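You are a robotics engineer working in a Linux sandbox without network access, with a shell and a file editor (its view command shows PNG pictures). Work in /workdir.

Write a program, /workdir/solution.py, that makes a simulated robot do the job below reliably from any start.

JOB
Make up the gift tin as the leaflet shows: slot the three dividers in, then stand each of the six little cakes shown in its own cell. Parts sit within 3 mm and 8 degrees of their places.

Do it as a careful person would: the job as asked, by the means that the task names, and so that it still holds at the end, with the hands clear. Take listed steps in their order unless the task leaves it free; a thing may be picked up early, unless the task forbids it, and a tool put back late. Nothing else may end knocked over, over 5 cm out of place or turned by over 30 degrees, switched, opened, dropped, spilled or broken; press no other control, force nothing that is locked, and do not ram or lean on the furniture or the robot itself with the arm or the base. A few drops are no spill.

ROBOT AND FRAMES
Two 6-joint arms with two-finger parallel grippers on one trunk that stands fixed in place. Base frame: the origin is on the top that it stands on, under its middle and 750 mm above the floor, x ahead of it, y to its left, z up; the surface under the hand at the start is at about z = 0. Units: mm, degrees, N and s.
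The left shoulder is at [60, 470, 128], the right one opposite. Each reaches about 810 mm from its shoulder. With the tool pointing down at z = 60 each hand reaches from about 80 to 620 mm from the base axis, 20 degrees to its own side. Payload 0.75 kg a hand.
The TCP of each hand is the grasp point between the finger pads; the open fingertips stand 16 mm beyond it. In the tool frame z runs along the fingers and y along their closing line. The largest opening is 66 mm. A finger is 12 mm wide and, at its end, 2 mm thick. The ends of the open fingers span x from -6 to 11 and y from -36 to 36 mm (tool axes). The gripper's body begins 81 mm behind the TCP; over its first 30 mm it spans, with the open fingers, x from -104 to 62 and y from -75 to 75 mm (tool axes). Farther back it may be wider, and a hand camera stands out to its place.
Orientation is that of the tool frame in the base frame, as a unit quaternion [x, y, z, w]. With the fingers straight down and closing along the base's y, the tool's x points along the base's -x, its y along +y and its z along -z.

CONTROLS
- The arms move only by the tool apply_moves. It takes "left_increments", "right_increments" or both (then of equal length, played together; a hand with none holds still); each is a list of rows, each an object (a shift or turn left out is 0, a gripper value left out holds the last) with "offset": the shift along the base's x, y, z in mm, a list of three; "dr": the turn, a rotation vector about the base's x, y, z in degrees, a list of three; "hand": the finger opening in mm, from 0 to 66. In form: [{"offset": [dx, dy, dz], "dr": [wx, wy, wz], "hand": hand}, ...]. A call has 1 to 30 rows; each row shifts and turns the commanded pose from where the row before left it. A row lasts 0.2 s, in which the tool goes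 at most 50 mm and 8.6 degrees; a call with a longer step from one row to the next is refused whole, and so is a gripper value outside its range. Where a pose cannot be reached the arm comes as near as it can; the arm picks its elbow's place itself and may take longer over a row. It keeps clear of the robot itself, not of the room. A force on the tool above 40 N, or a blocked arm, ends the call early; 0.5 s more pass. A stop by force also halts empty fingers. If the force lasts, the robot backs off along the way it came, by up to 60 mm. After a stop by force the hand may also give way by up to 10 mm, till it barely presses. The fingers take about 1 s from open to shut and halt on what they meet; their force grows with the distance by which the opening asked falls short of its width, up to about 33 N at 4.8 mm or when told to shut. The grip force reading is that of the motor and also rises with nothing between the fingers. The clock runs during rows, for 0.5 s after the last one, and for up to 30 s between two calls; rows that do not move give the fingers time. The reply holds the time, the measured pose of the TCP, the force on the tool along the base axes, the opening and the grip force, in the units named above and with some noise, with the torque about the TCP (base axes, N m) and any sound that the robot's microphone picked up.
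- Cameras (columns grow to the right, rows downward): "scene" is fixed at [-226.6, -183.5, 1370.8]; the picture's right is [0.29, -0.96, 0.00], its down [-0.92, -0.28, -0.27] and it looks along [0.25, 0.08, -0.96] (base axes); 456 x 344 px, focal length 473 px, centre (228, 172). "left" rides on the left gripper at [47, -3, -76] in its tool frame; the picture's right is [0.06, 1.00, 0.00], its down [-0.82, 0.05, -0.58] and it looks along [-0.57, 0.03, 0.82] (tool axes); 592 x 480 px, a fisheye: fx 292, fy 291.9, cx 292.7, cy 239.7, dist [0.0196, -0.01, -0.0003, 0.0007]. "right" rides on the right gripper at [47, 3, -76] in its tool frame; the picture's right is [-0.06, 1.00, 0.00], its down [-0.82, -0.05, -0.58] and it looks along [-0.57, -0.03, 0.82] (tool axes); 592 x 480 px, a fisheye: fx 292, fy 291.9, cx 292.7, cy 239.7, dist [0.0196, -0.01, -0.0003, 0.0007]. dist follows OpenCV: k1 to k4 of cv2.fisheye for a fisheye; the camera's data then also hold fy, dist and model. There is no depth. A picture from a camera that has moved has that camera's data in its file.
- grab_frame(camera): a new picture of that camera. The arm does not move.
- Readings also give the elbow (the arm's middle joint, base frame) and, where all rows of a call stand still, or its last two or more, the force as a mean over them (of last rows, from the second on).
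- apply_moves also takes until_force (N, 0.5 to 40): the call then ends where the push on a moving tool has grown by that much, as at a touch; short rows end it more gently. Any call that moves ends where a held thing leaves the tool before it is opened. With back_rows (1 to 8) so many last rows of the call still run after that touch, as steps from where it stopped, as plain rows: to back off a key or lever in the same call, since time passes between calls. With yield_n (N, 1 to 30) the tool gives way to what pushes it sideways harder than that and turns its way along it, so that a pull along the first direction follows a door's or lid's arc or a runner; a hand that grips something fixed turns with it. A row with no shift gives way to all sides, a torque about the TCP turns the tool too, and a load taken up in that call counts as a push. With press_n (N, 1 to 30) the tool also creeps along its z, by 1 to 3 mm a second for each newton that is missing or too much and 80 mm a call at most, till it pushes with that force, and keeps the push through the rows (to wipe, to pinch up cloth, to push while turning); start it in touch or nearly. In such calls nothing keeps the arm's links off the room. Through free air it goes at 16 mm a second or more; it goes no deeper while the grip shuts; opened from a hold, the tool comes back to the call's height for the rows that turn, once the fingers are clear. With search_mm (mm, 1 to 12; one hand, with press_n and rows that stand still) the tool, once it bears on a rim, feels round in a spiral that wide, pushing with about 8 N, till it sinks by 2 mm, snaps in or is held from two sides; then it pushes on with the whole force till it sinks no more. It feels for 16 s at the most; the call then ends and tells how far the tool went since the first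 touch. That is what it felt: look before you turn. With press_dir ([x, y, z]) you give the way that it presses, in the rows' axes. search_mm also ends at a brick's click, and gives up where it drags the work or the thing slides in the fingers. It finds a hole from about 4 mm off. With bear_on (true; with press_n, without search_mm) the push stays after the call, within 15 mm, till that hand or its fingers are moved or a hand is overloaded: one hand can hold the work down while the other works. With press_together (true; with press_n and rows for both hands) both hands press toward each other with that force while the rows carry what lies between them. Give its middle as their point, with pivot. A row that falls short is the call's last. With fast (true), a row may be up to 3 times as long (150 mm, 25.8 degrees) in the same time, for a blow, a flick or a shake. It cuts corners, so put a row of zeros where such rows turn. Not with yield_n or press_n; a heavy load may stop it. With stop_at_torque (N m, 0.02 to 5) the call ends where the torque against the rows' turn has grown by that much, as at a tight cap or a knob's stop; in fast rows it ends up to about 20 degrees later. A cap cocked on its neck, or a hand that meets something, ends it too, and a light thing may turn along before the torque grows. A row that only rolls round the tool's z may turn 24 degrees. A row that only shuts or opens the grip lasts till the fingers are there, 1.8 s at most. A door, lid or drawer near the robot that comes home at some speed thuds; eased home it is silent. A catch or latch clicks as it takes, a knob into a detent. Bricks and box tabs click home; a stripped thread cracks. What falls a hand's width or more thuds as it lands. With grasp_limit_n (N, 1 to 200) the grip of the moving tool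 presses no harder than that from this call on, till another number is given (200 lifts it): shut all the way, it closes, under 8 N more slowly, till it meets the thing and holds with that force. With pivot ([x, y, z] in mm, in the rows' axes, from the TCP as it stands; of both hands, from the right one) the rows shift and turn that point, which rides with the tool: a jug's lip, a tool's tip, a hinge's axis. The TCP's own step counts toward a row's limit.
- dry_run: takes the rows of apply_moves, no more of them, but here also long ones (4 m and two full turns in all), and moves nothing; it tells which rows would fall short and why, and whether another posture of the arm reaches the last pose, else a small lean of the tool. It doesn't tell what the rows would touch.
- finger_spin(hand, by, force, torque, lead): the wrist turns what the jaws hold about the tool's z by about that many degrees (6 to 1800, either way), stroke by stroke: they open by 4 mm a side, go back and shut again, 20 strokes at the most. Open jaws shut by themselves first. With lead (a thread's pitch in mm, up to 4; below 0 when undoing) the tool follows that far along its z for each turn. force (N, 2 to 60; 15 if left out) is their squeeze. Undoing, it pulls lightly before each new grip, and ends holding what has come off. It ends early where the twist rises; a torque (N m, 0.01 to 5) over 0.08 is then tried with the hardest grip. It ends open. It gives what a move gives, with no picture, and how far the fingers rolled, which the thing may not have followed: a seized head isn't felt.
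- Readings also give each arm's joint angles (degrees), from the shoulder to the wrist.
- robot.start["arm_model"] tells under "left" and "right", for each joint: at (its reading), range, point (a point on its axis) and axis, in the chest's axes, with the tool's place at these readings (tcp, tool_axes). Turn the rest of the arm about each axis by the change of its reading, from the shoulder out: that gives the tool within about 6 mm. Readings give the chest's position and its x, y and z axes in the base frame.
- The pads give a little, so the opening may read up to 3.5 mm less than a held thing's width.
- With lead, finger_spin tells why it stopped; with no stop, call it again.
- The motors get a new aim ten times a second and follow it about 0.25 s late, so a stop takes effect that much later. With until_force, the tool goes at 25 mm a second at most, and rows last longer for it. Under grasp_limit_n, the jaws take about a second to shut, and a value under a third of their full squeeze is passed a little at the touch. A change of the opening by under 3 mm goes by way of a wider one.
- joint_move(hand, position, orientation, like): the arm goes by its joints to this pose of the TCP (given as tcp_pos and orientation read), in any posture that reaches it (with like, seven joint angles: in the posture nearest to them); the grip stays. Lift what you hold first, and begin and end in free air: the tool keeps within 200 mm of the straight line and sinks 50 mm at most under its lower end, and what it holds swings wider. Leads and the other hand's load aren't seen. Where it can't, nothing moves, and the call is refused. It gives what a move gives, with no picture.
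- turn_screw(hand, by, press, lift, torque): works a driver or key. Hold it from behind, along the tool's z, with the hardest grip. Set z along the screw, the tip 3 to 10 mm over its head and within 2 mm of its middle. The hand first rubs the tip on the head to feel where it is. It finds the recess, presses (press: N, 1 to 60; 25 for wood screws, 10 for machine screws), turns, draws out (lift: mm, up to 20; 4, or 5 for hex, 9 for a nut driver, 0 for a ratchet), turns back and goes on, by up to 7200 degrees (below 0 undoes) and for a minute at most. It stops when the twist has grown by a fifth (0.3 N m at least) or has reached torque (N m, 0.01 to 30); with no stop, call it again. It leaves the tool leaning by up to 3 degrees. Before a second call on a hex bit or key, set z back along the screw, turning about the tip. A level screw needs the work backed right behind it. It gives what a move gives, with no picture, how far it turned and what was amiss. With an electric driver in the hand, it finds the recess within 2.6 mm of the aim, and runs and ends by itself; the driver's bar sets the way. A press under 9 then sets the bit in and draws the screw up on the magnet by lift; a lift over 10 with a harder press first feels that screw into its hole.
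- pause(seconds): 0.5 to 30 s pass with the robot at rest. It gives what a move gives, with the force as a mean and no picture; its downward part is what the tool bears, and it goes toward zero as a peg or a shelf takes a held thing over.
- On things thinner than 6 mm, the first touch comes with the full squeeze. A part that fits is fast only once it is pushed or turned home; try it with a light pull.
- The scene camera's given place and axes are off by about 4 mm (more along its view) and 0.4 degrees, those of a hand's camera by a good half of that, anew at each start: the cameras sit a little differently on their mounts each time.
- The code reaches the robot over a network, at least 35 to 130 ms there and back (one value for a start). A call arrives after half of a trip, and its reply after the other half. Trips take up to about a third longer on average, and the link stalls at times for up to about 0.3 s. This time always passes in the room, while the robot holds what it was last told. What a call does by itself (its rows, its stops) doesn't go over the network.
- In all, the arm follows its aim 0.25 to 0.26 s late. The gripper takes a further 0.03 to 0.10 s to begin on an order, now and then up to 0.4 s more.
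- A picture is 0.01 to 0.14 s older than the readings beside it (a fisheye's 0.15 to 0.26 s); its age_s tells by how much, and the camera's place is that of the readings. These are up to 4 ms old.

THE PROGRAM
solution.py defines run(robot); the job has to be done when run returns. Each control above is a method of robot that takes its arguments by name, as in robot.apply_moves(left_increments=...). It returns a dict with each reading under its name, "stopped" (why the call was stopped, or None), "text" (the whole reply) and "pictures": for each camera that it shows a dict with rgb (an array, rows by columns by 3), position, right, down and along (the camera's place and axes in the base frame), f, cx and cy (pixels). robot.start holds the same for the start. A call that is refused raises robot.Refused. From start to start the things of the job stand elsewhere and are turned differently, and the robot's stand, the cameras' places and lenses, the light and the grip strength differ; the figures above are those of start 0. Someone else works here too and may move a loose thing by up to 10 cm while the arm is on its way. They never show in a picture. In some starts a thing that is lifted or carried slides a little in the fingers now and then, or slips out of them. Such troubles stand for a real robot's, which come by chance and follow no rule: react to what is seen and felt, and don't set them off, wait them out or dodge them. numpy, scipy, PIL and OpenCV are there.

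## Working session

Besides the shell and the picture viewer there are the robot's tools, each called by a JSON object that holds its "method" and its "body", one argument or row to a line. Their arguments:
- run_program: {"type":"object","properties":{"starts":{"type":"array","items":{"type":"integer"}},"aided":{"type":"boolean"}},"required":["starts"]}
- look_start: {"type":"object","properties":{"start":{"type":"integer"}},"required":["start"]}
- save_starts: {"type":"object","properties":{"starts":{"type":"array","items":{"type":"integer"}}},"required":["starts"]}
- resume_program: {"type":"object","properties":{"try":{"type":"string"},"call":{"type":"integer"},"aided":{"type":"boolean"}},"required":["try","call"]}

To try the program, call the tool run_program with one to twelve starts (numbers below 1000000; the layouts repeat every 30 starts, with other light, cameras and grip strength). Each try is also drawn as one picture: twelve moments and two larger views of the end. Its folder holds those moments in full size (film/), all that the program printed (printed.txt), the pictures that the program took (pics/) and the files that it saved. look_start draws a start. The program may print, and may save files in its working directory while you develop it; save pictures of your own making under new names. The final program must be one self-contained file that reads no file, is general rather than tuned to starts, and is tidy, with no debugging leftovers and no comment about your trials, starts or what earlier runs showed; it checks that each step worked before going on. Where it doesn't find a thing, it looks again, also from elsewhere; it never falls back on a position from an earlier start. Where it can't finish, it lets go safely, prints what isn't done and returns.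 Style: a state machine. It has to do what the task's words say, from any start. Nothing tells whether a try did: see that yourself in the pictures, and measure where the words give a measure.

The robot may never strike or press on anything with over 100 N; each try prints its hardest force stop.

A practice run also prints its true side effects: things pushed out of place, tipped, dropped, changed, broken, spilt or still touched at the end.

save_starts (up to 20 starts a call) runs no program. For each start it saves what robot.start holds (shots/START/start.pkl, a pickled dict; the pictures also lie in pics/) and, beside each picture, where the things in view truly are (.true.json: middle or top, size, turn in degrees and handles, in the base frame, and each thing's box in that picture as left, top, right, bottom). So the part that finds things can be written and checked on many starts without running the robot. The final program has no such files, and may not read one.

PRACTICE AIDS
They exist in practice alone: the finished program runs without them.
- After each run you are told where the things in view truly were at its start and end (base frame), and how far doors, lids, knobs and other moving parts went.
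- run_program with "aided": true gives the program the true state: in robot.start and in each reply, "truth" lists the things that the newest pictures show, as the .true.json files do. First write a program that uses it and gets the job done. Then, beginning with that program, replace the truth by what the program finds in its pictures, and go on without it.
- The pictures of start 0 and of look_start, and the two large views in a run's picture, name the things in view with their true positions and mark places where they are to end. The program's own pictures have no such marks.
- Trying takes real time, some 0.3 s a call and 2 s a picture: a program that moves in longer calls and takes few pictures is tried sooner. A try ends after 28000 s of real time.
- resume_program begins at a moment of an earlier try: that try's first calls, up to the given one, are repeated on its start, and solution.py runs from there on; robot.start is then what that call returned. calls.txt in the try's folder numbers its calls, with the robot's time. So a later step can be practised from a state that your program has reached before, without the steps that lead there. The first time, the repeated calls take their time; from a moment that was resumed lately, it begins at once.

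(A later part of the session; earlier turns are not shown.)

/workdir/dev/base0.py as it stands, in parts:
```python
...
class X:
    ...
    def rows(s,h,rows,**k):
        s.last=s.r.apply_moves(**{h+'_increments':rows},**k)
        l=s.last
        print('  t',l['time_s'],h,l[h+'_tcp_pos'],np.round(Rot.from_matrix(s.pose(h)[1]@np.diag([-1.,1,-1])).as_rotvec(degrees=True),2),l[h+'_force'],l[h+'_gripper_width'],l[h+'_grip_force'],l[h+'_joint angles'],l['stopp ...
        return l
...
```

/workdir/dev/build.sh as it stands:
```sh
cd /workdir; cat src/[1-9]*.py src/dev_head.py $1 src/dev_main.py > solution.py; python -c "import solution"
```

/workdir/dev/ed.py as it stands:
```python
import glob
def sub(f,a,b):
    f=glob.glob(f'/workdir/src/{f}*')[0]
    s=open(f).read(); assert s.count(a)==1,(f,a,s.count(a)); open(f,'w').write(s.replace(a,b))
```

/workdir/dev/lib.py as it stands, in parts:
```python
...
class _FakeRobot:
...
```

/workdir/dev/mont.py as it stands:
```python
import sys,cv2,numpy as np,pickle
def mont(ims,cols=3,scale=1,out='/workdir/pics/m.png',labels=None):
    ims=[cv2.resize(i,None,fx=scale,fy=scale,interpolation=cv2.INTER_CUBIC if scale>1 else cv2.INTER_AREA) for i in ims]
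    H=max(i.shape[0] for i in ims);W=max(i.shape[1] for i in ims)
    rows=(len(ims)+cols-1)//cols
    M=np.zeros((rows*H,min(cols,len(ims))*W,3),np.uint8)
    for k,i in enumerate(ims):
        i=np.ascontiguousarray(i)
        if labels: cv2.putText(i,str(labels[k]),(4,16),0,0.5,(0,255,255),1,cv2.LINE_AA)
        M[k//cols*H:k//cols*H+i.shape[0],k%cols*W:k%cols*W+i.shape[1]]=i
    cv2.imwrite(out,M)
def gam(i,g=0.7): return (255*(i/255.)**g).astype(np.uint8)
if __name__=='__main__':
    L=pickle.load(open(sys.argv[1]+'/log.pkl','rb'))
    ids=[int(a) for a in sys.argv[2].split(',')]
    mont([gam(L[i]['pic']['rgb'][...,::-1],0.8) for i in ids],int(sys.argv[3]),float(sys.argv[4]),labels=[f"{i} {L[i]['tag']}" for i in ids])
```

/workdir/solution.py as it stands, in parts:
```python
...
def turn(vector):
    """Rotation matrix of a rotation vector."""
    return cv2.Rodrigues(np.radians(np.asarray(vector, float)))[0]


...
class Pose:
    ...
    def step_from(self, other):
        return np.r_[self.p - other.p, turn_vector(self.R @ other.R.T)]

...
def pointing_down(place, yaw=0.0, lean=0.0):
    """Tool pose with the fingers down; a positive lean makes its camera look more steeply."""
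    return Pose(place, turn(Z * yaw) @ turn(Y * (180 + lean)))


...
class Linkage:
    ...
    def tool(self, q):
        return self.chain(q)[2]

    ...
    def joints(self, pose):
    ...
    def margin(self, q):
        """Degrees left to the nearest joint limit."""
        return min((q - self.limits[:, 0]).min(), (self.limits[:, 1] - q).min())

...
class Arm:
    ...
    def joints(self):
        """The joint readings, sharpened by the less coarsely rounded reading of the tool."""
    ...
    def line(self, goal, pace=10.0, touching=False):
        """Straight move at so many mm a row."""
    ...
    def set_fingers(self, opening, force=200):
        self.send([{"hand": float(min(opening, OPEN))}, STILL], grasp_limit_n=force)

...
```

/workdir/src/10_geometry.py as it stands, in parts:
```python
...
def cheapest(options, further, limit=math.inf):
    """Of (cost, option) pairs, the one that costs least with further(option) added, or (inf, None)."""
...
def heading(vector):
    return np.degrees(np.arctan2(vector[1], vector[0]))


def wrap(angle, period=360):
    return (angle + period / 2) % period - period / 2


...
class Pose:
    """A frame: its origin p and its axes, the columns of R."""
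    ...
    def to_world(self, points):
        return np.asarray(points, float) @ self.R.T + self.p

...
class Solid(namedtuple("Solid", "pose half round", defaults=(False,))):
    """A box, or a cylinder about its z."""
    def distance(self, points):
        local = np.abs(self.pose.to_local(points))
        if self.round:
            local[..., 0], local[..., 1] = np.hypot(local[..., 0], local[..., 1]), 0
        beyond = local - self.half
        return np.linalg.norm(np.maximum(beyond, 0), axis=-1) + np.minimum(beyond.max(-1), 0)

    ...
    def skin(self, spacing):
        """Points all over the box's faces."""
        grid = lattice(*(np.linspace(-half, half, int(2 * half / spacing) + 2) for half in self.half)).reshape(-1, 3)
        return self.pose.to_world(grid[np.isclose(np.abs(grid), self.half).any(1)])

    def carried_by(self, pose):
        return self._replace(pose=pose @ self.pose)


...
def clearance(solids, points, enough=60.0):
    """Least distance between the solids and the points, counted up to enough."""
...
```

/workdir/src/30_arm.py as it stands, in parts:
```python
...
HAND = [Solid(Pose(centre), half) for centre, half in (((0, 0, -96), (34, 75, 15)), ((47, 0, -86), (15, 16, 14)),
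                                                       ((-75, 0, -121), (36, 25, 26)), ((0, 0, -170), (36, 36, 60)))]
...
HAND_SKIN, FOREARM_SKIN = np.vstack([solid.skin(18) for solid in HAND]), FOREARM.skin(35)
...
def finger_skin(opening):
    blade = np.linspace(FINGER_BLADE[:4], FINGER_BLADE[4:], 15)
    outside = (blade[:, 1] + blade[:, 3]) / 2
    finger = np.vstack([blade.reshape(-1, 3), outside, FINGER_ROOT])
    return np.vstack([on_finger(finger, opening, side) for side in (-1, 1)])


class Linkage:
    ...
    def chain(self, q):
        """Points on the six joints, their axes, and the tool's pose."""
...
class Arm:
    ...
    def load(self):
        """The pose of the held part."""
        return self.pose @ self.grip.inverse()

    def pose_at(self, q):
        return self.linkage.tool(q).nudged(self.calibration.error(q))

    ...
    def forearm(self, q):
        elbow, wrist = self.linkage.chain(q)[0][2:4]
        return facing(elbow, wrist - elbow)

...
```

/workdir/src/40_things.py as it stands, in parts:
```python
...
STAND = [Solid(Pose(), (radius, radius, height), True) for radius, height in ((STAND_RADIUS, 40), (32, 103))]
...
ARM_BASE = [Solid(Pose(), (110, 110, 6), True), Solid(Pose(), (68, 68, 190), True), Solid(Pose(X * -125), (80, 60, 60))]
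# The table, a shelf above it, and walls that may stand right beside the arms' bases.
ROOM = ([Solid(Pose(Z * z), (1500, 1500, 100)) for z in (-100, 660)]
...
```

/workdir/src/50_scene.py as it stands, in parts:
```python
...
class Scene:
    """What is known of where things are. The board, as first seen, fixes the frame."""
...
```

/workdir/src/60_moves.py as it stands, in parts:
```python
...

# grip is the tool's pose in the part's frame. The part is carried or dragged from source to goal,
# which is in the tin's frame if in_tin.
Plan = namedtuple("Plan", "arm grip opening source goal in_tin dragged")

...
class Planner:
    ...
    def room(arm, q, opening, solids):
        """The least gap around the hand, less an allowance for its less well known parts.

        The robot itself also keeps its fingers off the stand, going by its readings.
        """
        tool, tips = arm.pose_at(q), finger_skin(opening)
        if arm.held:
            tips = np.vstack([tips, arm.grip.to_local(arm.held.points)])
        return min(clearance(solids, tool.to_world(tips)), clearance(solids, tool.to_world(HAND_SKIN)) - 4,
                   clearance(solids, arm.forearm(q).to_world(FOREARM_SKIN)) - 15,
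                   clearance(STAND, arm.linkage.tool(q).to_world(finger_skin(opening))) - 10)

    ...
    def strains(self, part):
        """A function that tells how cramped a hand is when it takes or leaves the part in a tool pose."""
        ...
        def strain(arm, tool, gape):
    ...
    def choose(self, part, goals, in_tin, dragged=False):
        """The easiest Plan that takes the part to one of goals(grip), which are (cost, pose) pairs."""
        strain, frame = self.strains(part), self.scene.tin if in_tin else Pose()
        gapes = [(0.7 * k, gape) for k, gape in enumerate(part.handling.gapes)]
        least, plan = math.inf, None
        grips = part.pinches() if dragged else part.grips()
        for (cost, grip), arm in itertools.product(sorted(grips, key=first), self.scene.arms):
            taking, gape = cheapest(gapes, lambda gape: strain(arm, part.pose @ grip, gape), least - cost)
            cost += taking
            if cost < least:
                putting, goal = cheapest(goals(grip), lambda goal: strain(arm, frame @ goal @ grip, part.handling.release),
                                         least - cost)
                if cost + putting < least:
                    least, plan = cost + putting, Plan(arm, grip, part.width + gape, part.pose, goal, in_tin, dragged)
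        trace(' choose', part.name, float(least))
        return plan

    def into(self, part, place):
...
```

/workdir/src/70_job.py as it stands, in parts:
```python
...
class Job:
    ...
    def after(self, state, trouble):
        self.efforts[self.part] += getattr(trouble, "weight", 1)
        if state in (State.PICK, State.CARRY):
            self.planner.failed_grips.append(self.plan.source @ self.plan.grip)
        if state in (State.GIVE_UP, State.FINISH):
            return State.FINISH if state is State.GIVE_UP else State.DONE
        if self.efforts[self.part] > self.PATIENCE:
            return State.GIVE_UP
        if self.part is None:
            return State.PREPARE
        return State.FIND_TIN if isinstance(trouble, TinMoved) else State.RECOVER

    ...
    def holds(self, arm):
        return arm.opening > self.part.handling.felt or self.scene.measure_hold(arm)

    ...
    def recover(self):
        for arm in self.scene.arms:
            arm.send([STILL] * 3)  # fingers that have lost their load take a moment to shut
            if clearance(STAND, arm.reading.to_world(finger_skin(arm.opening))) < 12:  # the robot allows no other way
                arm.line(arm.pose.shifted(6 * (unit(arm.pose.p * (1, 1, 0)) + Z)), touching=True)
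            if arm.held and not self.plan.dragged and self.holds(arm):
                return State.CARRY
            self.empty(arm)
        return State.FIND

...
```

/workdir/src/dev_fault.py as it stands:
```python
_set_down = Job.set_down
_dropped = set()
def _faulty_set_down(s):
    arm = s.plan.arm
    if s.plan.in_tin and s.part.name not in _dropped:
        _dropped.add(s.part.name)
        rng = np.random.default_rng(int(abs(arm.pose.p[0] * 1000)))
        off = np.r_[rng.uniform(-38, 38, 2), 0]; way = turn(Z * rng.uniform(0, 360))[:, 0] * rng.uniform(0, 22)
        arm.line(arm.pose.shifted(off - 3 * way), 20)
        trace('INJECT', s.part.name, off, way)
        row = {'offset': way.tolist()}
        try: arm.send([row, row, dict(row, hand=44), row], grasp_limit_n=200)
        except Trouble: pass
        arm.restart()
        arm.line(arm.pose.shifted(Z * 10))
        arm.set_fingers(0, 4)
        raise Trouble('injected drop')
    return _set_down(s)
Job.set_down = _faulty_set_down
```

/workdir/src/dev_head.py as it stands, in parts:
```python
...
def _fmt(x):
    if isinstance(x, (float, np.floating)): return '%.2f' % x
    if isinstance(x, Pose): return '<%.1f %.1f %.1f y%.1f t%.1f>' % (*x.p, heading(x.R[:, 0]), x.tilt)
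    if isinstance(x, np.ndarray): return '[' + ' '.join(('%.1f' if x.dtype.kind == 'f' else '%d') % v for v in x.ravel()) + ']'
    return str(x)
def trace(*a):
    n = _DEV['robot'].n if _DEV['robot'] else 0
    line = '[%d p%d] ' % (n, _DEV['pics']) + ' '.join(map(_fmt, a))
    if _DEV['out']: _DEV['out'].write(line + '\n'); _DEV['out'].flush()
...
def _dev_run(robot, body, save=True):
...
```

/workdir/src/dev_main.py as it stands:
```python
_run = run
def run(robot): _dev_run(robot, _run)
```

```bash
cd /workdir && grep -n "" runs/035_start14/trace.txt | grep -A60 "STATE CHOOSE_GRIP pink" | grep -v "outline\|look\| cake " | cut -c1-330 | head -50
```

```text
363:[151 p48] STATE CHOOSE_GRIP pink fondant
364:[151 p48]  choose pink fondant inf
365:[151 p48]  choose pink fondant 17.84
366:[151 p48] PLAN right <24.4 -72.8 25.8 y-102.9 t125.0> 48 <85.4 -274.1 35.2 y-165.4 t135.0> <91.2 -272.6 24.9 y-144.6 t90.9>
367:[151 p48] STATE PICK pink fondant
369:[155 p49]  track pink fondant <25.6 -65.2 16.6 y2.1 t93.5> [-0.5 0.1 0.0 0.0 0.0 0.0] 1.48
370:[160 p49] GRIP 30.20 7.50 [-0.5 -0.3 0.4 0.1 -0.1 -0.1]
371:[160 p49] STATE CARRY pink fondant
372:[162 p49] STATE SET_DOWN pink fondant
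375:[163 p50] HELD pink fondant 27.50
377:[163 p50]  track pink fondant <91.6 -271.2 66.1 y-145.3 t90.9> [-0.3 2.4 -0.6 -0.5 0.9 -0.0] 1.83
378:[165 p50] TEXT right hand out of reach, approached as far as the arm can: row 1 (row 1: the arm would meet the robot's body; short by 3.0 mm and 0.0 degrees)
379:[165 p50] TROUBLE right arm: it can go no farther
380:[165 p50] STATE RECOVER pink fondant
381:[167 p50] STATE CARRY pink fondant
382:[169 p50] STATE SET_DOWN pink fondant
385:[170 p51] HELD pink fondant 27.50
387:[170 p51]  track pink fondant <91.3 -271.9 67.8 y-145.4 t90.9> [-0.2 0.1 -0.1 -0.6 1.0 -0.0] 1.82
388:[172 p51] TEXT right hand out of reach, approached as far as the arm can: row 1 (row 1: the arm would meet the robot's body; short by 6.0 mm and 1.0 degrees)
389:[172 p51] TROUBLE right arm: it can go no farther
390:[172 p51] STATE RECOVER pink fondant
391:[174 p51] STATE CARRY pink fondant
392:[176 p51] STATE SET_DOWN pink fondant
395:[177 p52] HELD pink fondant 27.50
397:[177 p52]  track pink fondant <90.4 -272.4 68.3 y-143.2 t91.1> [-1.2 -0.2 -0.4 0.5 -0.8 0.0] 1.80
398:[180 p52] TEXT right hand out of reach, approached as far as the arm can: row 1 (row 1: the arm would meet the robot's body; short by 3.0 mm and 0.0 degrees)
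399:[180 p52] TROUBLE right arm: it can go no farther
400:[180 p52] STATE RECOVER pink fondant
401:[182 p52] STATE CARRY pink fondant
402:[184 p52] STATE SET_DOWN pink fondant
405:[185 p53] HELD pink fondant 27.50
407:[185 p53]  track pink fondant <90.8 -272.7 67.8 y-143.0 t91.2> [-1.2 -0.3 -0.0 -0.1 0.2 -0.0] 2.03
408:[188 p53] TEXT right hand out of reach, approached as far as the arm can: row 2 (row 2: the arm would meet the robot's body; short by 10.0 mm and 0.0 degrees)
409:[188 p53] TROUBLE right arm: it can go no farther
410:[188 p53] STATE RECOVER pink fondant
411:[190 p53] STATE CARRY pink fondant
412:[192 p53] STATE SET_DOWN pink fondant
415:[193 p54] HELD pink fondant 27.50
417:[193 p54]  track pink fondant <89.8 -272.8 69.1 y-146.2 t90.7> [-0.8 -0.1 0.3 -0.0 0.1 -0.0] 2.06
418:[196 p54] TEXT right hand out of reach, approached as far as the arm can: row 1 (row 1: the arm would meet the robot's body; short by 4.0 mm and 0.0 degrees)
419:[196 p54] TROUBLE right arm: it can go no farther
420:[196 p54] STATE RECOVER pink fondant
421:[198 p54] STATE CARRY pink fondant
422:[200 p54] STATE SET_DOWN pink fondant
```

```bash
cd /workdir && grep "STATE\|TROUBLE\|PLAN\|GRIP\|MISFIT\|TRUE choc\|TRUE pink\|TRUE gift" runs/035_start1/trace.txt | grep -v "NEXT_PART\|CHECK_FIT" | cut -c1-170 | sed -n '30,125p'
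```

```text
[124 p40] PLAN left <213.7 225.5 38.5 y-179.9 t179.8> 28 <214.1 37.0 44.0 y-179.9 t180.0> <189.0 37.0 25.0 y-179.9 t0.0>
[124 p40] STATE PICK short divider
[136 p41] GRIP 1.40 33.00 [-0.4 0.2 0.9 -0.0 0.0 0.0]
[136 p41] STATE CARRY short divider
[138 p41] STATE SLOT_IN short divider
[154 p47] STATE RELEASE short divider
[157 p47] STATE FIND short divider
[160 p48]    TRUE gift tin [190 4 22] -90 0
[162 p49] MISFIT short divider 1.31 <0.3 0.2 -0.6 y-179.2 t0.8>
[162 p49] STATE FIND pink fondant
[167 p51] MISFIT pink fondant 265.97 <-17.6 -265.4 -4.2 y33.5 t0.0>
[167 p51] STATE CHOOSE_GRIP pink fondant
[167 p51] PLAN right <200.3 -195.4 31.8 y-56.1 t180.0> 48 <217.8 70.6 36.0 y-89.6 t180.0> <217.8 67.5 28.0 y0.4 t0.0>
[167 p51] STATE PICK pink fondant
[174 p52] GRIP 29.20 2.90 [1.3 0.6 0.4 0.2 -0.1 -0.1]
[174 p52] STATE CARRY pink fondant
[176 p52] STATE SET_DOWN pink fondant
[177 p53]    TRUE pink fondant cake [221 59 69] -88 0
[185 p54]    TRUE pink fondant cake [219 62 34] -89 1
[191 p55]    TRUE pink fondant cake [219 62 28] -89 0
[191 p55] STATE RELEASE pink fondant
[194 p55] STATE FIND pink fondant
[197 p56] MISFIT pink fondant 1.00 <-0.5 -0.9 0.1 y0.4 t0.0>
[197 p56] STATE FIND chocolate truffle
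[202 p58] MISFIT chocolate truffle 234.14 <-158.4 -172.3 -4.3 y-0.3 t0.0>
[202 p58] STATE CHOOSE_GRIP chocolate truffle
[202 p58] PLAN right <62.0 -161.2 35.2 y-105.0 t180.0> 52 <220.8 11.2 39.5 y-134.7 t180.0> <218.7 9.0 28.0 y-29.7 t0.0>
[202 p58] STATE PICK chocolate truffle
[208 p59] GRIP 33.00 4.30 [-1.8 -0.9 0.3 0.0 0.2 -0.3]
[208 p59] STATE CARRY chocolate truffle
[210 p59] STATE SET_DOWN chocolate truffle
[211 p60]    TRUE chocolate truffle [224 2 73] -138 4
[212 p60] TROUBLE right arm: stopped in row 4 (right hand): the held thing left the tool; the commanded pose is now the measured one
[212 p60] STATE RECOVER chocolate truffle
[215 p61]    TRUE chocolate truffle [232 -3 29] -146 0
[217 p61] STATE FIND chocolate truffle
[222 p63] MISFIT chocolate truffle 13.50 <11.7 -6.7 -0.2 y-0.4 t0.0>
[222 p63] STATE CHOOSE_GRIP chocolate truffle
[222 p63] PLAN right <231.6 4.8 55.3 y-120.0 t180.0> 52 <219.9 11.5 55.3 y-120.0 t180.0> <218.3 8.8 27.8 y0.0 t0.0>
[222 p63] STATE PICK chocolate truffle
[229 p64] GRIP 17.30 2.90 [-0.2 -1.0 -3.7 -0.3 -0.0 0.0]
[229 p64] STATE DRAG chocolate truffle
[230 p64] TROUBLE right arm: stopped in row 4 (right hand): the held thing left the tool; the commanded pose is now the measured one
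[230 p64] STATE RECOVER chocolate truffle
[235 p64] STATE FIND chocolate truffle
[238 p65]    TRUE chocolate truffle [231 -2 29] -147 0
[240 p66] MISFIT chocolate truffle 12.58 <11.0 -6.2 0.1 y-0.4 t0.0>
[240 p66] STATE CHOOSE_GRIP chocolate truffle
[240 p66] PLAN left <232.0 1.4 51.6 y150.0 t180.0> 39 <221.0 7.5 51.6 y150.0 t180.0> <218.3 9.0 28.1 y-0.0 t0.0>
[240 p66] STATE PICK chocolate truffle
[248 p67] GRIP 26.20 6.40 [-0.1 1.1 -1.2 0.3 0.2 -0.3]
[248 p67] STATE DRAG chocolate truffle
[249 p67] STATE RELEASE chocolate truffle
[252 p67] STATE FIND chocolate truffle
[254 p68]    TRUE chocolate truffle [220 2 29] -147 0
[254 p68] MISFIT chocolate truffle 2.32 <0.5 -2.3 -0.1 y-0.3 t0.0>
[254 p68] STATE CHOOSE_GRIP chocolate truffle
[254 p68] PLAN right <221.3 9.2 39.4 y-135.0 t180.0> 39 <220.8 11.5 39.5 y-134.7 t180.0> <218.6 9.3 28.0 y0.3 t0.0>
[254 p68] STATE PICK chocolate truffle
[262 p69] GRIP 33.00 2.90 [-1.0 1.1 -0.2 -0.0 0.2 -0.2]
[262 p69] STATE CARRY chocolate truffle
[264 p69] STATE SET_DOWN chocolate truffle
[265 p70]    TRUE chocolate truffle [220 3 70] -146 0
[270 p71]    TRUE chocolate truffle [219 4 35] -146 0
[273 p72]    TRUE chocolate truffle [220 4 29] -146 0
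[278 p73]    TRUE chocolate truffle [220 5 29] -146 0
[278 p73] STATE RELEASE chocolate truffle
[281 p73] STATE FIND chocolate truffle
[284 p74] MISFIT chocolate truffle 0.83 <0.4 0.7 -0.1 y-0.3 t0.0>
[284 p74] STATE FIND green macaron
[289 p76] MISFIT green macaron 156.01 <39.7 -150.8 -3.9 y-0.4 t0.0>
[289 p76] STATE CHOOSE_GRIP green macaron
[289 p76] PLAN right <261.9 -198.6 35.6 y-135.0 t180.0> 52 <221.3 -52.4 39.5 y135.4 t180.0> <219.1 -50.2 28.0 y-89.6 t0.0>
[289 p76] STATE PICK green macaron
[298 p77] GRIP 30.90 3.40 [0.4 0.8 -0.8 0.2 -0.1 -0.1]
[298 p77] STATE CARRY green macaron
[300 p77] STATE SET_DOWN green macaron
[323 p83] STATE RELEASE green macaron
[326 p83] STATE FIND green macaron
[328 p84] MISFIT green macaron 1.81 <-1.3 -1.3 0.0 y-0.2 t0.0>
[328 p84] STATE CHOOSE_GRIP green macaron
[328 p84] PLAN right <219.8 -49.3 39.5 y-135.0 t180.0> 39 <221.1 -52.4 39.5 y135.2 t180.0> <218.9 -50.2 28.0 y-89.8 t0.0>
[328 p84] STATE PICK green macaron
[337 p85] GRIP 33.00 2.80 [0.3 -0.2 0.4 0.1 -0.2 0.2]
[337 p85] STATE CARRY green macaron
[339 p85] STATE SET_DOWN green macaron
[358 p90] STATE RELEASE green macaron
[361 p90] STATE FIND green macaron
[363 p91] MISFIT green macaron 0.39 <-0.3 -0.2 0.0 y-0.1 t0.0>
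[363 p91] STATE FIND lemon fondant
[367 p93] MISFIT lemon fondant 350.54 <100.1 -335.9 -4.2 y-0.2 t0.0>
[367 p93] STATE CHOOSE_GRIP lemon fondant
[367 p93] PLAN right <260.4 -264.4 31.8 y-90.1 t180.0> 48 <159.4 71.3 36.0 y-89.9 t180.0> <159.4 68.2 28.0 y0.1 t0.0>
[367 p93] STATE PICK lemon fondant
[378 p94] GRIP 28.60 3.30 [0.7 -0.1 -0.2 0.2 -0.1 -0.0]
[378 p94] STATE CARRY lemon fondant
```

```bash
cd /workdir && cat src/exp5.py; cat > dev/t.py <<'E'
exec(open("/workdir/dev/lib.py").read())
import re
calls,_=pickle.load(open('/workdir/runs/035_start14/calls.pkl','rb'))
class R: start=calls[0][2]
sc=Scene(R());a=sc.arms[1]
print(a.linkage.shoulder,a.linkage.limits)
for i in (162,165,172,180,188,196):
    a.readings.update(calls[i][2]);q=a.joints;t=a.reading
    base=[s.carried_by(Pose(a.linkage.shoulder*(1,1,0))) for s in ARM_BASE]
    print(i,q,_fmt(t),a.linkage.chain(q)[0][2:4].round(),[round(clearance([b],t.to_world(h.skin(8)),200)) for h in HAND for b in base],round(clearance(STAND,t.to_world(HAND_SKIN),200)))
E
python dev/t.py; grep -h "robot's body\|itself" runs/*/trace.txt | cut -c1-200 | sed 's/.*(row//' | cut -d';' -f1 | cut -d: -f2 | sort | uniq -c
```

```text
import re
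def _exp(robot):
    scene=Scene(robot);out=[]
    for a in scene.arms: a.line(a.home,40)
    arm=scene.arms[1]
    def dry(poses):
        cmd=arm.command;rows=[]
        pre=[arm.linkage.tool(q) for q in np.linspace(arm.joints,arm.linkage.joints(poses[0]),5)[1:-1]]
        for t in pre+poses:
            s=t.step_from(cmd);cmd=t;rows.append({'offset':s[:3].tolist(),'dr':s[3:].tolist()})
        text=robot._r.dry_run(right_increments=rows)['text']
        bad=[int(m)-4 for m in re.findall(r"row (\d+): the arm would meet the robot's body",text)]
        return (min(bad) if bad else None),text
    for opening in (66,30):
        arm.set_fingers(opening)
        rng=np.random.default_rng(1)
        for n in range(160):
            while 1:
                a=rng.uniform(-140,0);z=rng.uniform(22,75);yaw=rng.uniform(0,360);lean=rng.uniform(-55,35)
                if n<8: a,z,yaw,lean=-74.5,(22,28,34,41,48,55,62,75)[n],101,-18
                d=turn(Z*a)[:,0];P=lambda r:pointing_down(d*r+Z*z,yaw,lean)
                rs=np.linspace(175,45,27)
                if min(arm.linkage.margin(arm.linkage.joints(P(r))) for r in rs)>(0 if n>=8 else -20): break
            try:
                k,text=dry([P(r) for r in rs])
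                if k is None or k<1: continue
                rs=np.r_[175,np.linspace(rs[k]+6,rs[k]-1,15)]
                k,text=dry([P(r) for r in rs])
            except robot.Refused: continue
            if k: out.append((opening,n,a,z,yaw,lean,rs[k]))
    _pickle.dump(out,open('dry5.pkl','wb'))
def run(robot): _dev_run(robot,_exp)
[  59.9 -470.1  128.2] [[-169.    169.  ]
 [ -98.     64.  ]
 [  28.22  172.  ]
 [-169.    169.  ]
 [  14.    120.  ]
 [-169.    169.  ]]
162 [126.17 -13.51 149.76 -40.73  68.75 140.91] <73.3 -282.6 67.3 y-172.2 t138.6> [[  67. -480.  434.]
 [ -55. -312.  217.]] [96, 35, 57, 97, 99, 97, 163, 84, 142, 126, 73, 97] 188
165 [127.48  -9.02 151.08 -42.14  66.43 146.11] <73.2 -285.6 50.8 y-172.5 t137.2> [[  53. -461.  434.]
 [ -60. -314.  197.]] [78, 33, 43, 82, 97, 91, 146, 81, 127, 108, 71, 83] 184
172 [128.58  -8.96 151.18 -42.83  67.3  147.22] <72.8 -285.4 53.0 y-172.5 t136.0> [[  52. -461.  434.]
 [ -62. -317.  197.]] [78, 32, 42, 82, 96, 90, 147, 80, 127, 108, 70, 82] 186
180 [127.47  -9.49 151.65 -42.71  66.28 146.32] <75.3 -286.3 51.1 y-172.4 t136.9> [[  54. -463.  434.]
 [ -58. -317.  197.]] [78, 31, 42, 80, 95, 89, 145, 79, 127, 107, 69, 82] 186
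188 [127.33  -9.55 151.48 -42.95  66.29 146.23] <75.3 -284.8 52.0 y-172.5 t136.9> [[  54. -463.  434.]
 [ -58. -316.  198.]] [78, 32, 43, 82, 96, 91, 146, 80, 128, 108, 70, 83] 185
196 [127.32 -10.08 151.57 -42.97  66.37 146.21] <75.4 -284.8 53.2 y-172.8 t137.0> [[  56. -465.  434.]
 [ -57. -317.  199.]] [79, 31, 44, 82, 96, 91, 147, 79, 129, 109, 70, 84] 186
     72  the arm would meet the robot's body
```

View /workdir/runs/035_start14/film.png

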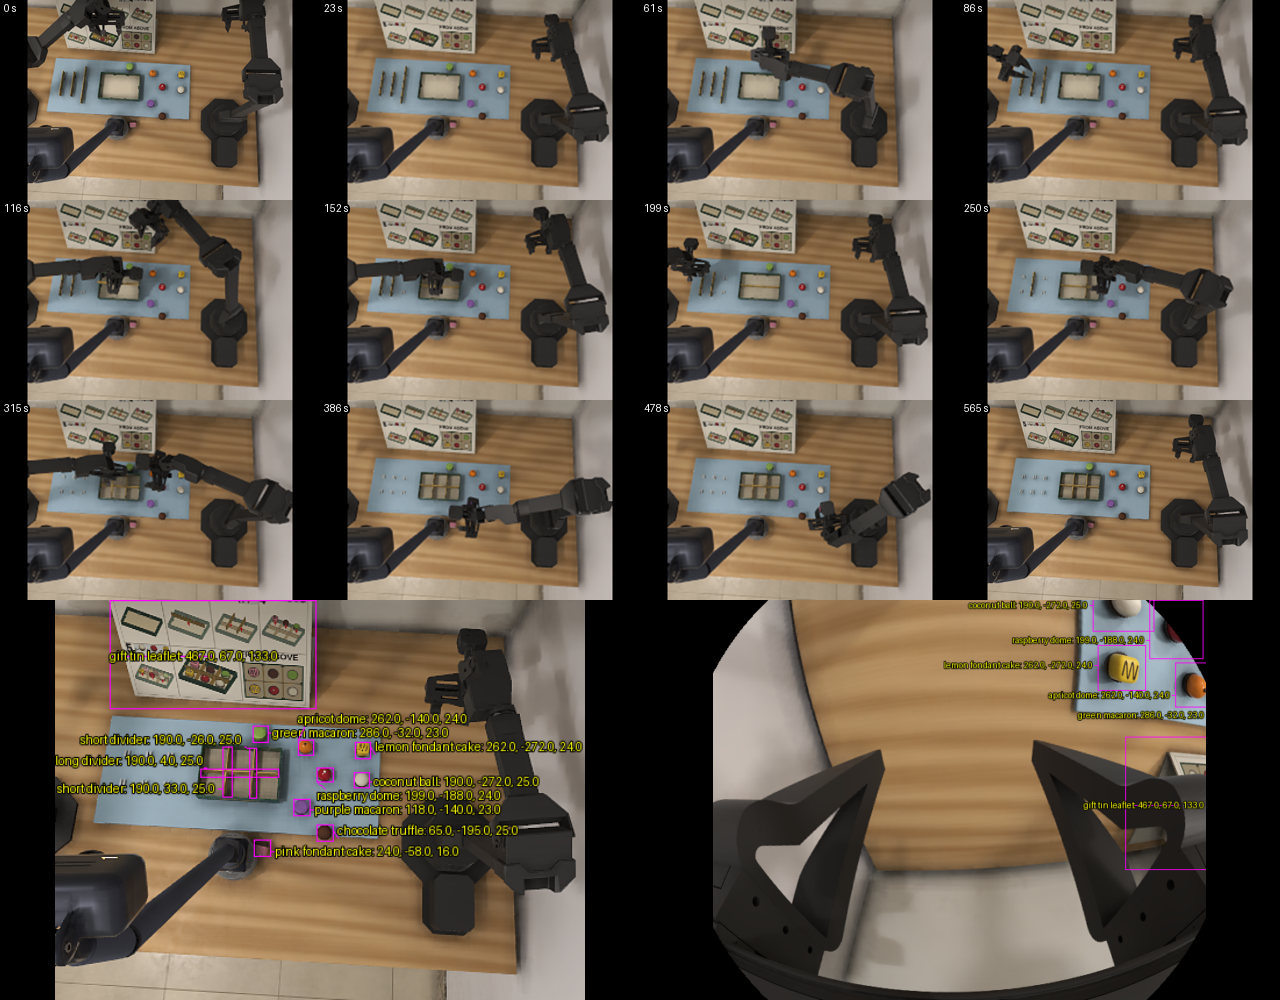

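```bash
cd /workdir && cat > src/exp6.py <<'E'
import re
def _exp(robot):
    scene=Scene(robot);out=[]
    for a in scene.arms: a.line(a.home,40)
    arm=scene.arms[1]
    def dry(poses):
        cmd=arm.command;rows=[]
        pre=[arm.linkage.tool(q) for q in np.linspace(arm.joints,arm.linkage.joints(poses[0]),5)[1:-1]]
        for t in pre+poses:
            s=t.step_from(cmd);cmd=t;rows.append({'offset':s[:3].tolist(),'dr':s[3:].tolist()})
        text=robot._r.dry_run(right_increments=rows)['text']
        bad=[int(m)-4 for m in re.findall(r"row (\d+): the arm would meet the robot's body",text)]
        return (min(bad) if bad else None),text
    arm.set_fingers(50)
    rng=np.random.default_rng(1)
    for n in range(300):
        while 1:
            a=rng.uniform(0,125);z=rng.uniform(22,60) if n%2 else rng.uniform(22,170);yaw=rng.uniform(0,360);lean=rng.uniform(-55,35)
            d=turn(Z*a)[:,0];P=lambda r:pointing_down(arm.linkage.shoulder*(1,1,0)+d*r+Z*z,yaw,lean)
            rs=np.linspace(350,100,26);m=np.array([arm.linkage.margin(arm.linkage.joints(P(r))) for r in rs])
            rs=rs[np.minimum.accumulate(m)>-2]
            if len(rs)>14: break
        try:
            k,text=dry([P(r) for r in rs])
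            if k is None: out.append((0,n,a,z,yaw,lean,rs[-1]))
            if k is None or k<1: continue
            rs=np.r_[350,np.linspace(rs[k]+11,rs[k]-1,13)]
            k,text=dry([P(r) for r in rs])
        except robot.Refused: continue
        if k: out.append((1,n,a,z,yaw,lean,rs[k]))
    print(text[:600])
    _pickle.dump(out,open('dry6.pkl','wb'))
def run(robot): _dev_run(robot,_exp)
E
cat src/[1-9]*.py src/dev_head.py src/exp6.py > solution.py
```

```text
(no output)
```

{"method": "run_program", "body": {
  "starts": [14],
  "aided": true
}}

```text
start 14: the program ran to its end; ended at 65 s after 536 calls; force stops 0; side effects: none; picture: runs/036_start14/film.png
truly, at the start (base frame, mm): long divider middle [190.0, 170.0, 21.0], turned -180.0 degrees; short divider middle [190.0, 220.0, 21.0], turned -180.0 degrees; short divider middle [190.0, 270.0, 21.0], turned -180.0 degrees; pink fondant cake middle [25.0, -68.0, 16.0], turned -131.0 degrees; chocolate truffle middle [65.0, -195.0, 25.0], turned 177.0 degrees; green macaron middle [286.0, -32.0, 23.0], turned -105.0 degrees; lemon fondant cake middle [262.0, -272.0, 24.0], turned 90.0 degrees; raspberry dome middle [199.0, -188.0, 24.0], turned 128.0 degrees; coconut ball middle [190.0, -272.0, 25.0], turned 99.0 degrees; gift tin leaflet middle [467.0, 67.0, 133.0], turned -91.0 degrees; gift tin middle [190.0, 5.0, 22.0], turned -90.0 degrees; blue pastry board middle [190.0, 5.0, 9.0], turned -90.0 degrees; apricot dome middle [262.0, -140.0, 24.0], turned 72.0 degrees; purple macaron middle [118.0, -140.0, 23.0], turned 90.0 degrees
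truly, at the end (base frame, mm): long divider middle [190.0, 170.0, 21.0], turned -180.0 degrees; short divider middle [190.0, 220.0, 21.0], turned -180.0 degrees; short divider middle [190.0, 270.0, 21.0], turned -180.0 degrees; pink fondant cake middle [25.0, -68.0, 16.0], turned -131.0 degrees; chocolate truffle middle [65.0, -195.0, 25.0], turned 177.0 degrees; green macaron middle [286.0, -32.0, 23.0], turned -105.0 degrees; lemon fondant cake middle [262.0, -272.0, 24.0], turned 90.0 degrees; raspberry dome middle [199.0, -188.0, 24.0], turned 128.0 degrees; coconut ball middle [190.0, -272.0, 25.0], turned 99.0 degrees; apricot dome middle [262.0, -140.0, 24.0], turned 72.0 degrees; purple macaron middle [118.0, -140.0, 23.0], turned 90.0 degrees; gift tin leaflet middle [467.0, 67.0, 133.0], turned -91.0 degrees
right hand would fall short: row 11, 12, 13, 14, 15, 16, 17 (row 11: the arm would meet the robot's body; short by 3.0 mm and 0.0 degrees; no clear posture reaches the last pose from here; it does with the tool turned by [-29.0, 7.0, 4.0] degrees about the base axes)
```

```bash
cd /workdir && sh dev/build.sh; cat > dev/t.py <<'E'
exec(open("/workdir/dev/lib.py").read())
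D=pickle.load(open('/workdir/runs/036_start14/dry6.pkl','rb'))
sc=Scene(_FakeRobot());arm=sc.arms[1];o=arm.linkage.shoulder*(1,1,0)
base=[s.carried_by(Pose(o)) for s in ARM_BASE];rows=[]
for hit,n,a,z,yaw,lean,r in D:
    t=pointing_down(o+turn(Z*a)[:,0]*r+Z*z,yaw,lean);q=arm.linkage.joints(t)
    P=[finger_skin(50)]+[h.skin(8) for h in HAND]
    C=np.array([[clearance([b],t.to_world(p),300) for b in base] for p in P])
    i,j=np.unravel_index(C.argmin(),C.shape);w=t.to_world(P[i]);p=w[base[j].distance(w).argmin()]-o
    rows.append((hit,C.min(),i,j,np.hypot(*p[:2]),p[2],wrap(heading(p)-arm.linkage.sense*q[0]),heading(p),q[2],q[4],lean,z,r))
R=np.array(rows);H=R[R[:,0]==1];N=R[R[:,0]==0]
print(len(H),len(N),np.percentile(H[:,1],[0,10,50,90,97,100]),np.percentile(N[:,1],[0,10,50]))
np.set_printoptions(precision=0)
print(H[np.argsort(-H[:,1])][:22,1:])
for i in range(5):
  for j in range(3):
    m=(H[:,2]==i)&(H[:,3]==j)
    if m.any(): print(i,j,m.sum(),np.percentile(H[m,1],[0,50,90,100]))
E
python dev/t.py
```

```text
232 55 [-47.36 -23.82  12.43  26.88  32.79  46.43] [-29.26 -23.33  -7.69]
[[ 46.   0.   1. 114.  64.  -5.  46. 140.  81.  31.  73. 140.]
 [ 41.   1.   1. 109.  99.   8.   7. 153.  50.  31.  23. 199.]
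 [ 40.   1.   1. 108. 118.  25.   9. 152.  66. -50.  37. 195.]
 [ 37.   0.   1. 105.  61. -17.  66. 137.  89. -50.  70. 133.]
 [ 37.   0.   0. 123.  41.   5.  23. 144.  73.  26.  56. 142.]
 [ 36.   0.   0. 124.  39.  34.  41. 142.  80. -48.  55. 152.]
 [ 35.   1.   1. 103. 138.   5.  12. 144.  76. -42.  55. 154.]
 [ 33.   0.   0. 121.  37. -14.  37. 141.  78. -37.  54. 142.]
 [ 32.   1.   1. 100. 134. -28.  72. 157.  41.  28.  52. 210.]
 [ 32.   1.   1. 100.  99. -11.  77. 155.  55. -40.  35. 203.]
 [ 32.   0.   0. 137.  23. -33.  72. 149.  64. -41.  25. 175.]
 [ 32.   0.   0. 123.  35.   4.  49. 149.  64.  14.  49. 149.]
 [ 30.   1.   1.  98. 126.  12.   1. 146.  75. -48.  46. 157.]
 [ 30.   3.   1.  98. 127. -24. -38. 155.  33.  25.  40. 228.]
 [ 30.   0.   0. 120.  34. -11.  41. 138.  82. -43.  51. 140.]
 [ 29.   0.   0. 117.  35. -26.  48. 138.  85. -53.  50. 144.]
 [ 29.   0.   0. 136.  20.  30.  76. 149.  63. -38.  24. 171.]
 [ 29.   1.   1.  97. 143.  -5.  53. 145.  73.  33.  56. 155.]
 [ 29.   1.   1.  97. 146.   0.  94. 145.  72. -30.  59. 152.]
 [ 28.   3.   1.  96.  90.  -2. 106. 157.  14.  32.  23. 267.]
 [ 28.   0.   0. 113.  34.  36.  13. 143.  81. -51.  50. 141.]
 [ 28.   0.   0. 127.  28. -20.  93. 146.  68.  28.  43. 153.]]
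0 0 37 [ 4. 22. 32. 37.]
0 1 5 [-30.  19.  43.  46.]
1 1 121 [-31.  15.  25.  41.]
2 1 21 [-47.  -5.  19.  27.]
3 1 33 [-47. -15.  24.  30.]
4 1 15 [-26.  -8.  15.  27.]
```

```bash
cd /workdir/dev && cat > e.py <<'E'
from ed import sub
sub('40','''# The table, a shelf''','''KEEP_OUT = [Solid(Pose(), (120, 120, 40), True), Solid(Pose(), (100, 100, 190), True)]  # around an arm's base
# The table, a shelf''')
sub('60','''        The robot itself also keeps its fingers off the stand, going by its readings.
        """
        tool, tips = arm.pose_at(q), finger_skin(opening)
''','''        The robot itself also keeps the hand off the stand and the arm's base, going by its readings.
        """
        tool, tips = arm.pose_at(q), finger_skin(opening)
        fingers, hand = map(arm.linkage.tool(q).to_world, (tips, HAND_SKIN))
''')
sub('60','''                   clearance(solids, arm.forearm(q).to_world(FOREARM_SKIN)) - 15,
                   clearance(STAND, arm.linkage.tool(q).to_world(finger_skin(opening))) - 10)''',
'''                   clearance(solids, arm.forearm(q).to_world(FOREARM_SKIN)) - 15, clearance(STAND, fingers) - 10,
                   clearance(KEEP_OUT, np.vstack([fingers, hand]) - arm.linkage.shoulder * (1, 1, 0)))''')
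sub('60','''# grip is the tool's pose in the part's frame. The part is carried or dragged from source to goal,
# which is in the tin's frame if in_tin.
Plan = namedtuple("Plan", "arm grip opening source goal in_tin dragged")''',
'''# grip is the tool's pose in the part's frame. The part is carried or dragged from source to goal, the best of
# the (cost, pose) pairs in goals. These are in the tin's frame if in_tin.
Plan = namedtuple("Plan", "arm grip opening source goal goals in_tin dragged")''')
sub('60','''        strain, frame = self.strains(part), self.scene.tin if in_tin else Pose()
        gapes = [(0.7 * k, gape) for k, gape in enumerate(part.handling.gapes)]
        least, plan = math.inf, None
''','''        strain = self.strains(part)
        gapes = [(0.7 * k, gape) for k, gape in enumerate(part.handling.gapes)]
        least, best = math.inf, None
''')
sub('60','''                putting, goal = cheapest(goals(grip), lambda goal: strain(arm, frame @ goal @ grip, part.handling.release),
                                         least - cost)
                if cost + putting < least:
                    least, plan = cost + putting, Plan(arm, grip, part.width + gape, part.pose, goal, in_tin, dragged)
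        trace(' choose', part.name, float(least))
        return plan
''','''                plan = Plan(arm, grip, part.width + gape, part.pose, None, goals(grip), in_tin, dragged)
                putting, plan = self.choose_goal(part, plan, strain, least - cost)
                if cost + putting < least:
                    least, best = cost + putting, plan
        trace(' choose', part.name, float(least))
        return best

    def choose_goal(self, part, plan, strain, limit=math.inf):
        """The cost of the easiest of a plan's goals, and the plan with that goal."""
        frame = self.scene.tin if plan.in_tin else Pose()
        cost, goal = cheapest(plan.goals, lambda goal: strain(plan.arm, frame @ goal @ plan.grip, part.handling.release), limit)
        return cost, plan._replace(goal=goal or plan.goal)
''')
sub('70','''            self.planner.failed_grips.append(self.plan.source @ self.plan.grip)
''','''            self.planner.failed_grips.append(self.plan.source @ self.plan.grip)
''')
sub('70','''            if arm.held and not self.plan.dragged and self.holds(arm):
''','''            if arm.held and not self.plan.dragged and self.holds(arm):
                self.planner.failed_grips.append(self.goal @ self.plan.grip)
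                _, self.plan = self.planner.choose_goal(self.part, self.plan, self.planner.strains(self.part))
''')
E
python e.py && cd .. && sh dev/build.sh && cat dev/t_all.py
```

```text
exec(open('/workdir/dev/lib.py').read())
import io
for n in range(int(sys.argv[1]),30,2):
    sc=true_scene(n);pl=Planner(sc);o=[]
    for name in ORDER:
        c=sc.by[name]
        if not c.pose: o.append(name[:4]+' ?');continue
        _DEV['out']=io.StringIO();P=pl.into(c,c.place);tag=''
        if not P: P=pl.aside(c);tag='ASIDE'
        cost=_DEV['out'].getvalue().split()[-1];_DEV['out']=None
        gap=clearance(sc.furniture(),c.pose.to_world(c.points))
        o.append('%s %s%s%s%s'%(name[:4],tag,P and P.arm.side[0],cost,' gap%.0f'%gap if gap<15 else ''))
        c.pose=sc.tin@c.place
    print(n,' | '.join(o),flush=True)
```

{"method": "run_program", "body": {
  "starts": [14,44],
  "aided": true
}}

```text
start 14: the program ran to its end; ended at 976 s after 412 calls; force stops 0; side effects: none; picture: runs/037_start14/film.png
truly, at the start (base frame, mm): long divider middle [190.0, 170.0, 21.0], turned -180.0 degrees; short divider middle [190.0, 220.0, 21.0], turned -180.0 degrees; short divider middle [190.0, 270.0, 21.0], turned -180.0 degrees; pink fondant cake middle [25.0, -68.0, 16.0], turned -131.0 degrees; chocolate truffle middle [65.0, -195.0, 25.0], turned 177.0 degrees; green macaron middle [286.0, -32.0, 23.0], turned -105.0 degrees; lemon fondant cake middle [262.0, -272.0, 24.0], turned 90.0 degrees; raspberry dome middle [199.0, -188.0, 24.0], turned 128.0 degrees; coconut ball middle [190.0, -272.0, 25.0], turned 99.0 degrees; gift tin leaflet middle [467.0, 67.0, 133.0], turned -91.0 degrees; gift tin middle [190.0, 5.0, 22.0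], turned -90.0 degrees; blue pastry board middle [190.0, 5.0, 9.0], turned -90.0 degrees; apricot dome middle [262.0, -140.0, 24.0], turned 72.0 degrees; purple macaron middle [118.0, -140.0, 23.0], turned 90.0 degrees
truly, at the end (base frame, mm): long divider middle [190.0, 6.0, 25.0], turned 90.0 degrees; short divider middle [190.0, 36.0, 25.0], turned -180.0 degrees; short divider middle [190.0, -24.0, 25.0], turned 180.0 degrees; pink fondant cake middle [219.0, 65.0, 28.0], turned -89.0 degrees; chocolate truffle middle [219.0, 7.0, 29.0], turned 42.0 degrees; green macaron middle [218.0, -52.0, 27.0], turned 104.0 degrees; lemon fondant cake middle [159.0, 65.0, 28.0], turned 89.0 degrees; raspberry dome middle [160.0, 7.0, 28.0], turned 8.0 degrees; coconut ball middle [159.0, -52.0, 29.0], turned 126.0 degrees; apricot dome middle [262.0, -140.0, 24.0], turned 72.0 degrees; purple macaron middle [118.0, -141.0, 23.0], turned 90.0 degrees; gift tin leaflet middle [467.0, 67.0, 133.0], turned -91.0 degrees
truly, parts that move: light switch rocker turns from -7 (shut) to 7 (open) degrees: 7 at the start, 7 to 7 on the way, 7 at the end
carry: right arm: stopped in row 7 (right hand): the held thing left the tool; the commanded pose is now the measured one
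The gift tin is made up.

start 44: the program ran to its end; ended at 839 s after 385 calls; force stops 0; side effects: none; picture: runs/037_start44/film.png
truly, at the start (base frame, mm): long divider middle [190.0, 170.0, 21.0], turned -180.0 degrees; short divider middle [190.0, 220.0, 21.0], turned -180.0 degrees; short divider middle [190.0, 270.0, 21.0], turned -180.0 degrees; pink fondant cake middle [25.0, -68.0, 16.0], turned -131.0 degrees; chocolate truffle middle [65.0, -195.0, 25.0], turned 177.0 degrees; green macaron middle [286.0, -32.0, 23.0], turned -105.0 degrees; lemon fondant cake middle [262.0, -272.0, 24.0], turned 90.0 degrees; raspberry dome middle [199.0, -188.0, 24.0], turned 128.0 degrees; coconut ball middle [190.0, -272.0, 25.0], turned 99.0 degrees; gift tin leaflet middle [467.0, 67.0, 133.0], turned -91.0 degrees; gift tin middle [190.0, 5.0, 22.0], turned -90.0 degrees; blue pastry board middle [190.0, 5.0, 9.0], turned -90.0 degrees; apricot dome middle [262.0, -140.0, 24.0], turned 72.0 degrees; purple macaron middle [118.0, -140.0, 23.0], turned 90.0 degrees
truly, at the end (base frame, mm): long divider middle [190.0, 6.0, 25.0], turned 90.0 degrees; short divider middle [191.0, 36.0, 25.0], turned 180.0 degrees; short divider middle [190.0, -23.0, 25.0], turned 180.0 degrees; pink fondant cake middle [221.0, 67.0, 27.0], turned -90.0 degrees; chocolate truffle middle [220.0, 7.0, 29.0], turned 41.0 degrees; green macaron middle [219.0, -53.0, 27.0], turned -166.0 degrees; lemon fondant cake middle [160.0, 65.0, 28.0], turned 90.0 degrees; raspberry dome middle [161.0, 7.0, 28.0], turned -82.0 degrees; coconut ball middle [161.0, -52.0, 29.0], turned -102.0 degrees; apricot dome middle [262.0, -140.0, 24.0], turned 72.0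 degrees; purple macaron middle [118.0, -140.0, 23.0], turned 90.0 degrees; gift tin leaflet middle [467.0, 67.0, 133.0], turned -91.0 degrees
truly, parts that move: light switch rocker turns from -7 (shut) to 7 (open) degrees: 7 at the start, 7 to 7 on the way, 7 at the end
The gift tin is made up.
```

```bash
cd /workdir && python dev/report.py 037; sh dev/build.sh src/dev_fault.py
```

```text
037_start14 picks 13 [412 p111] real 1172.92 cpu 181.60 MB 157 tin -1 +1 +0° err 0.5 1.1 1.1 0.5 1.1 1.1
     [162 p51] TROUBLE right arm: stopped in row 7 (right hand): the held thing left the tool; the commanded pose is now the measured one
037_start44 picks 11 [385 p102] real 995.38 cpu 145.39 MB 156 tin +0 +1 +0° err 2.5 1.1 0.5 0.5 1.1 1.1
```

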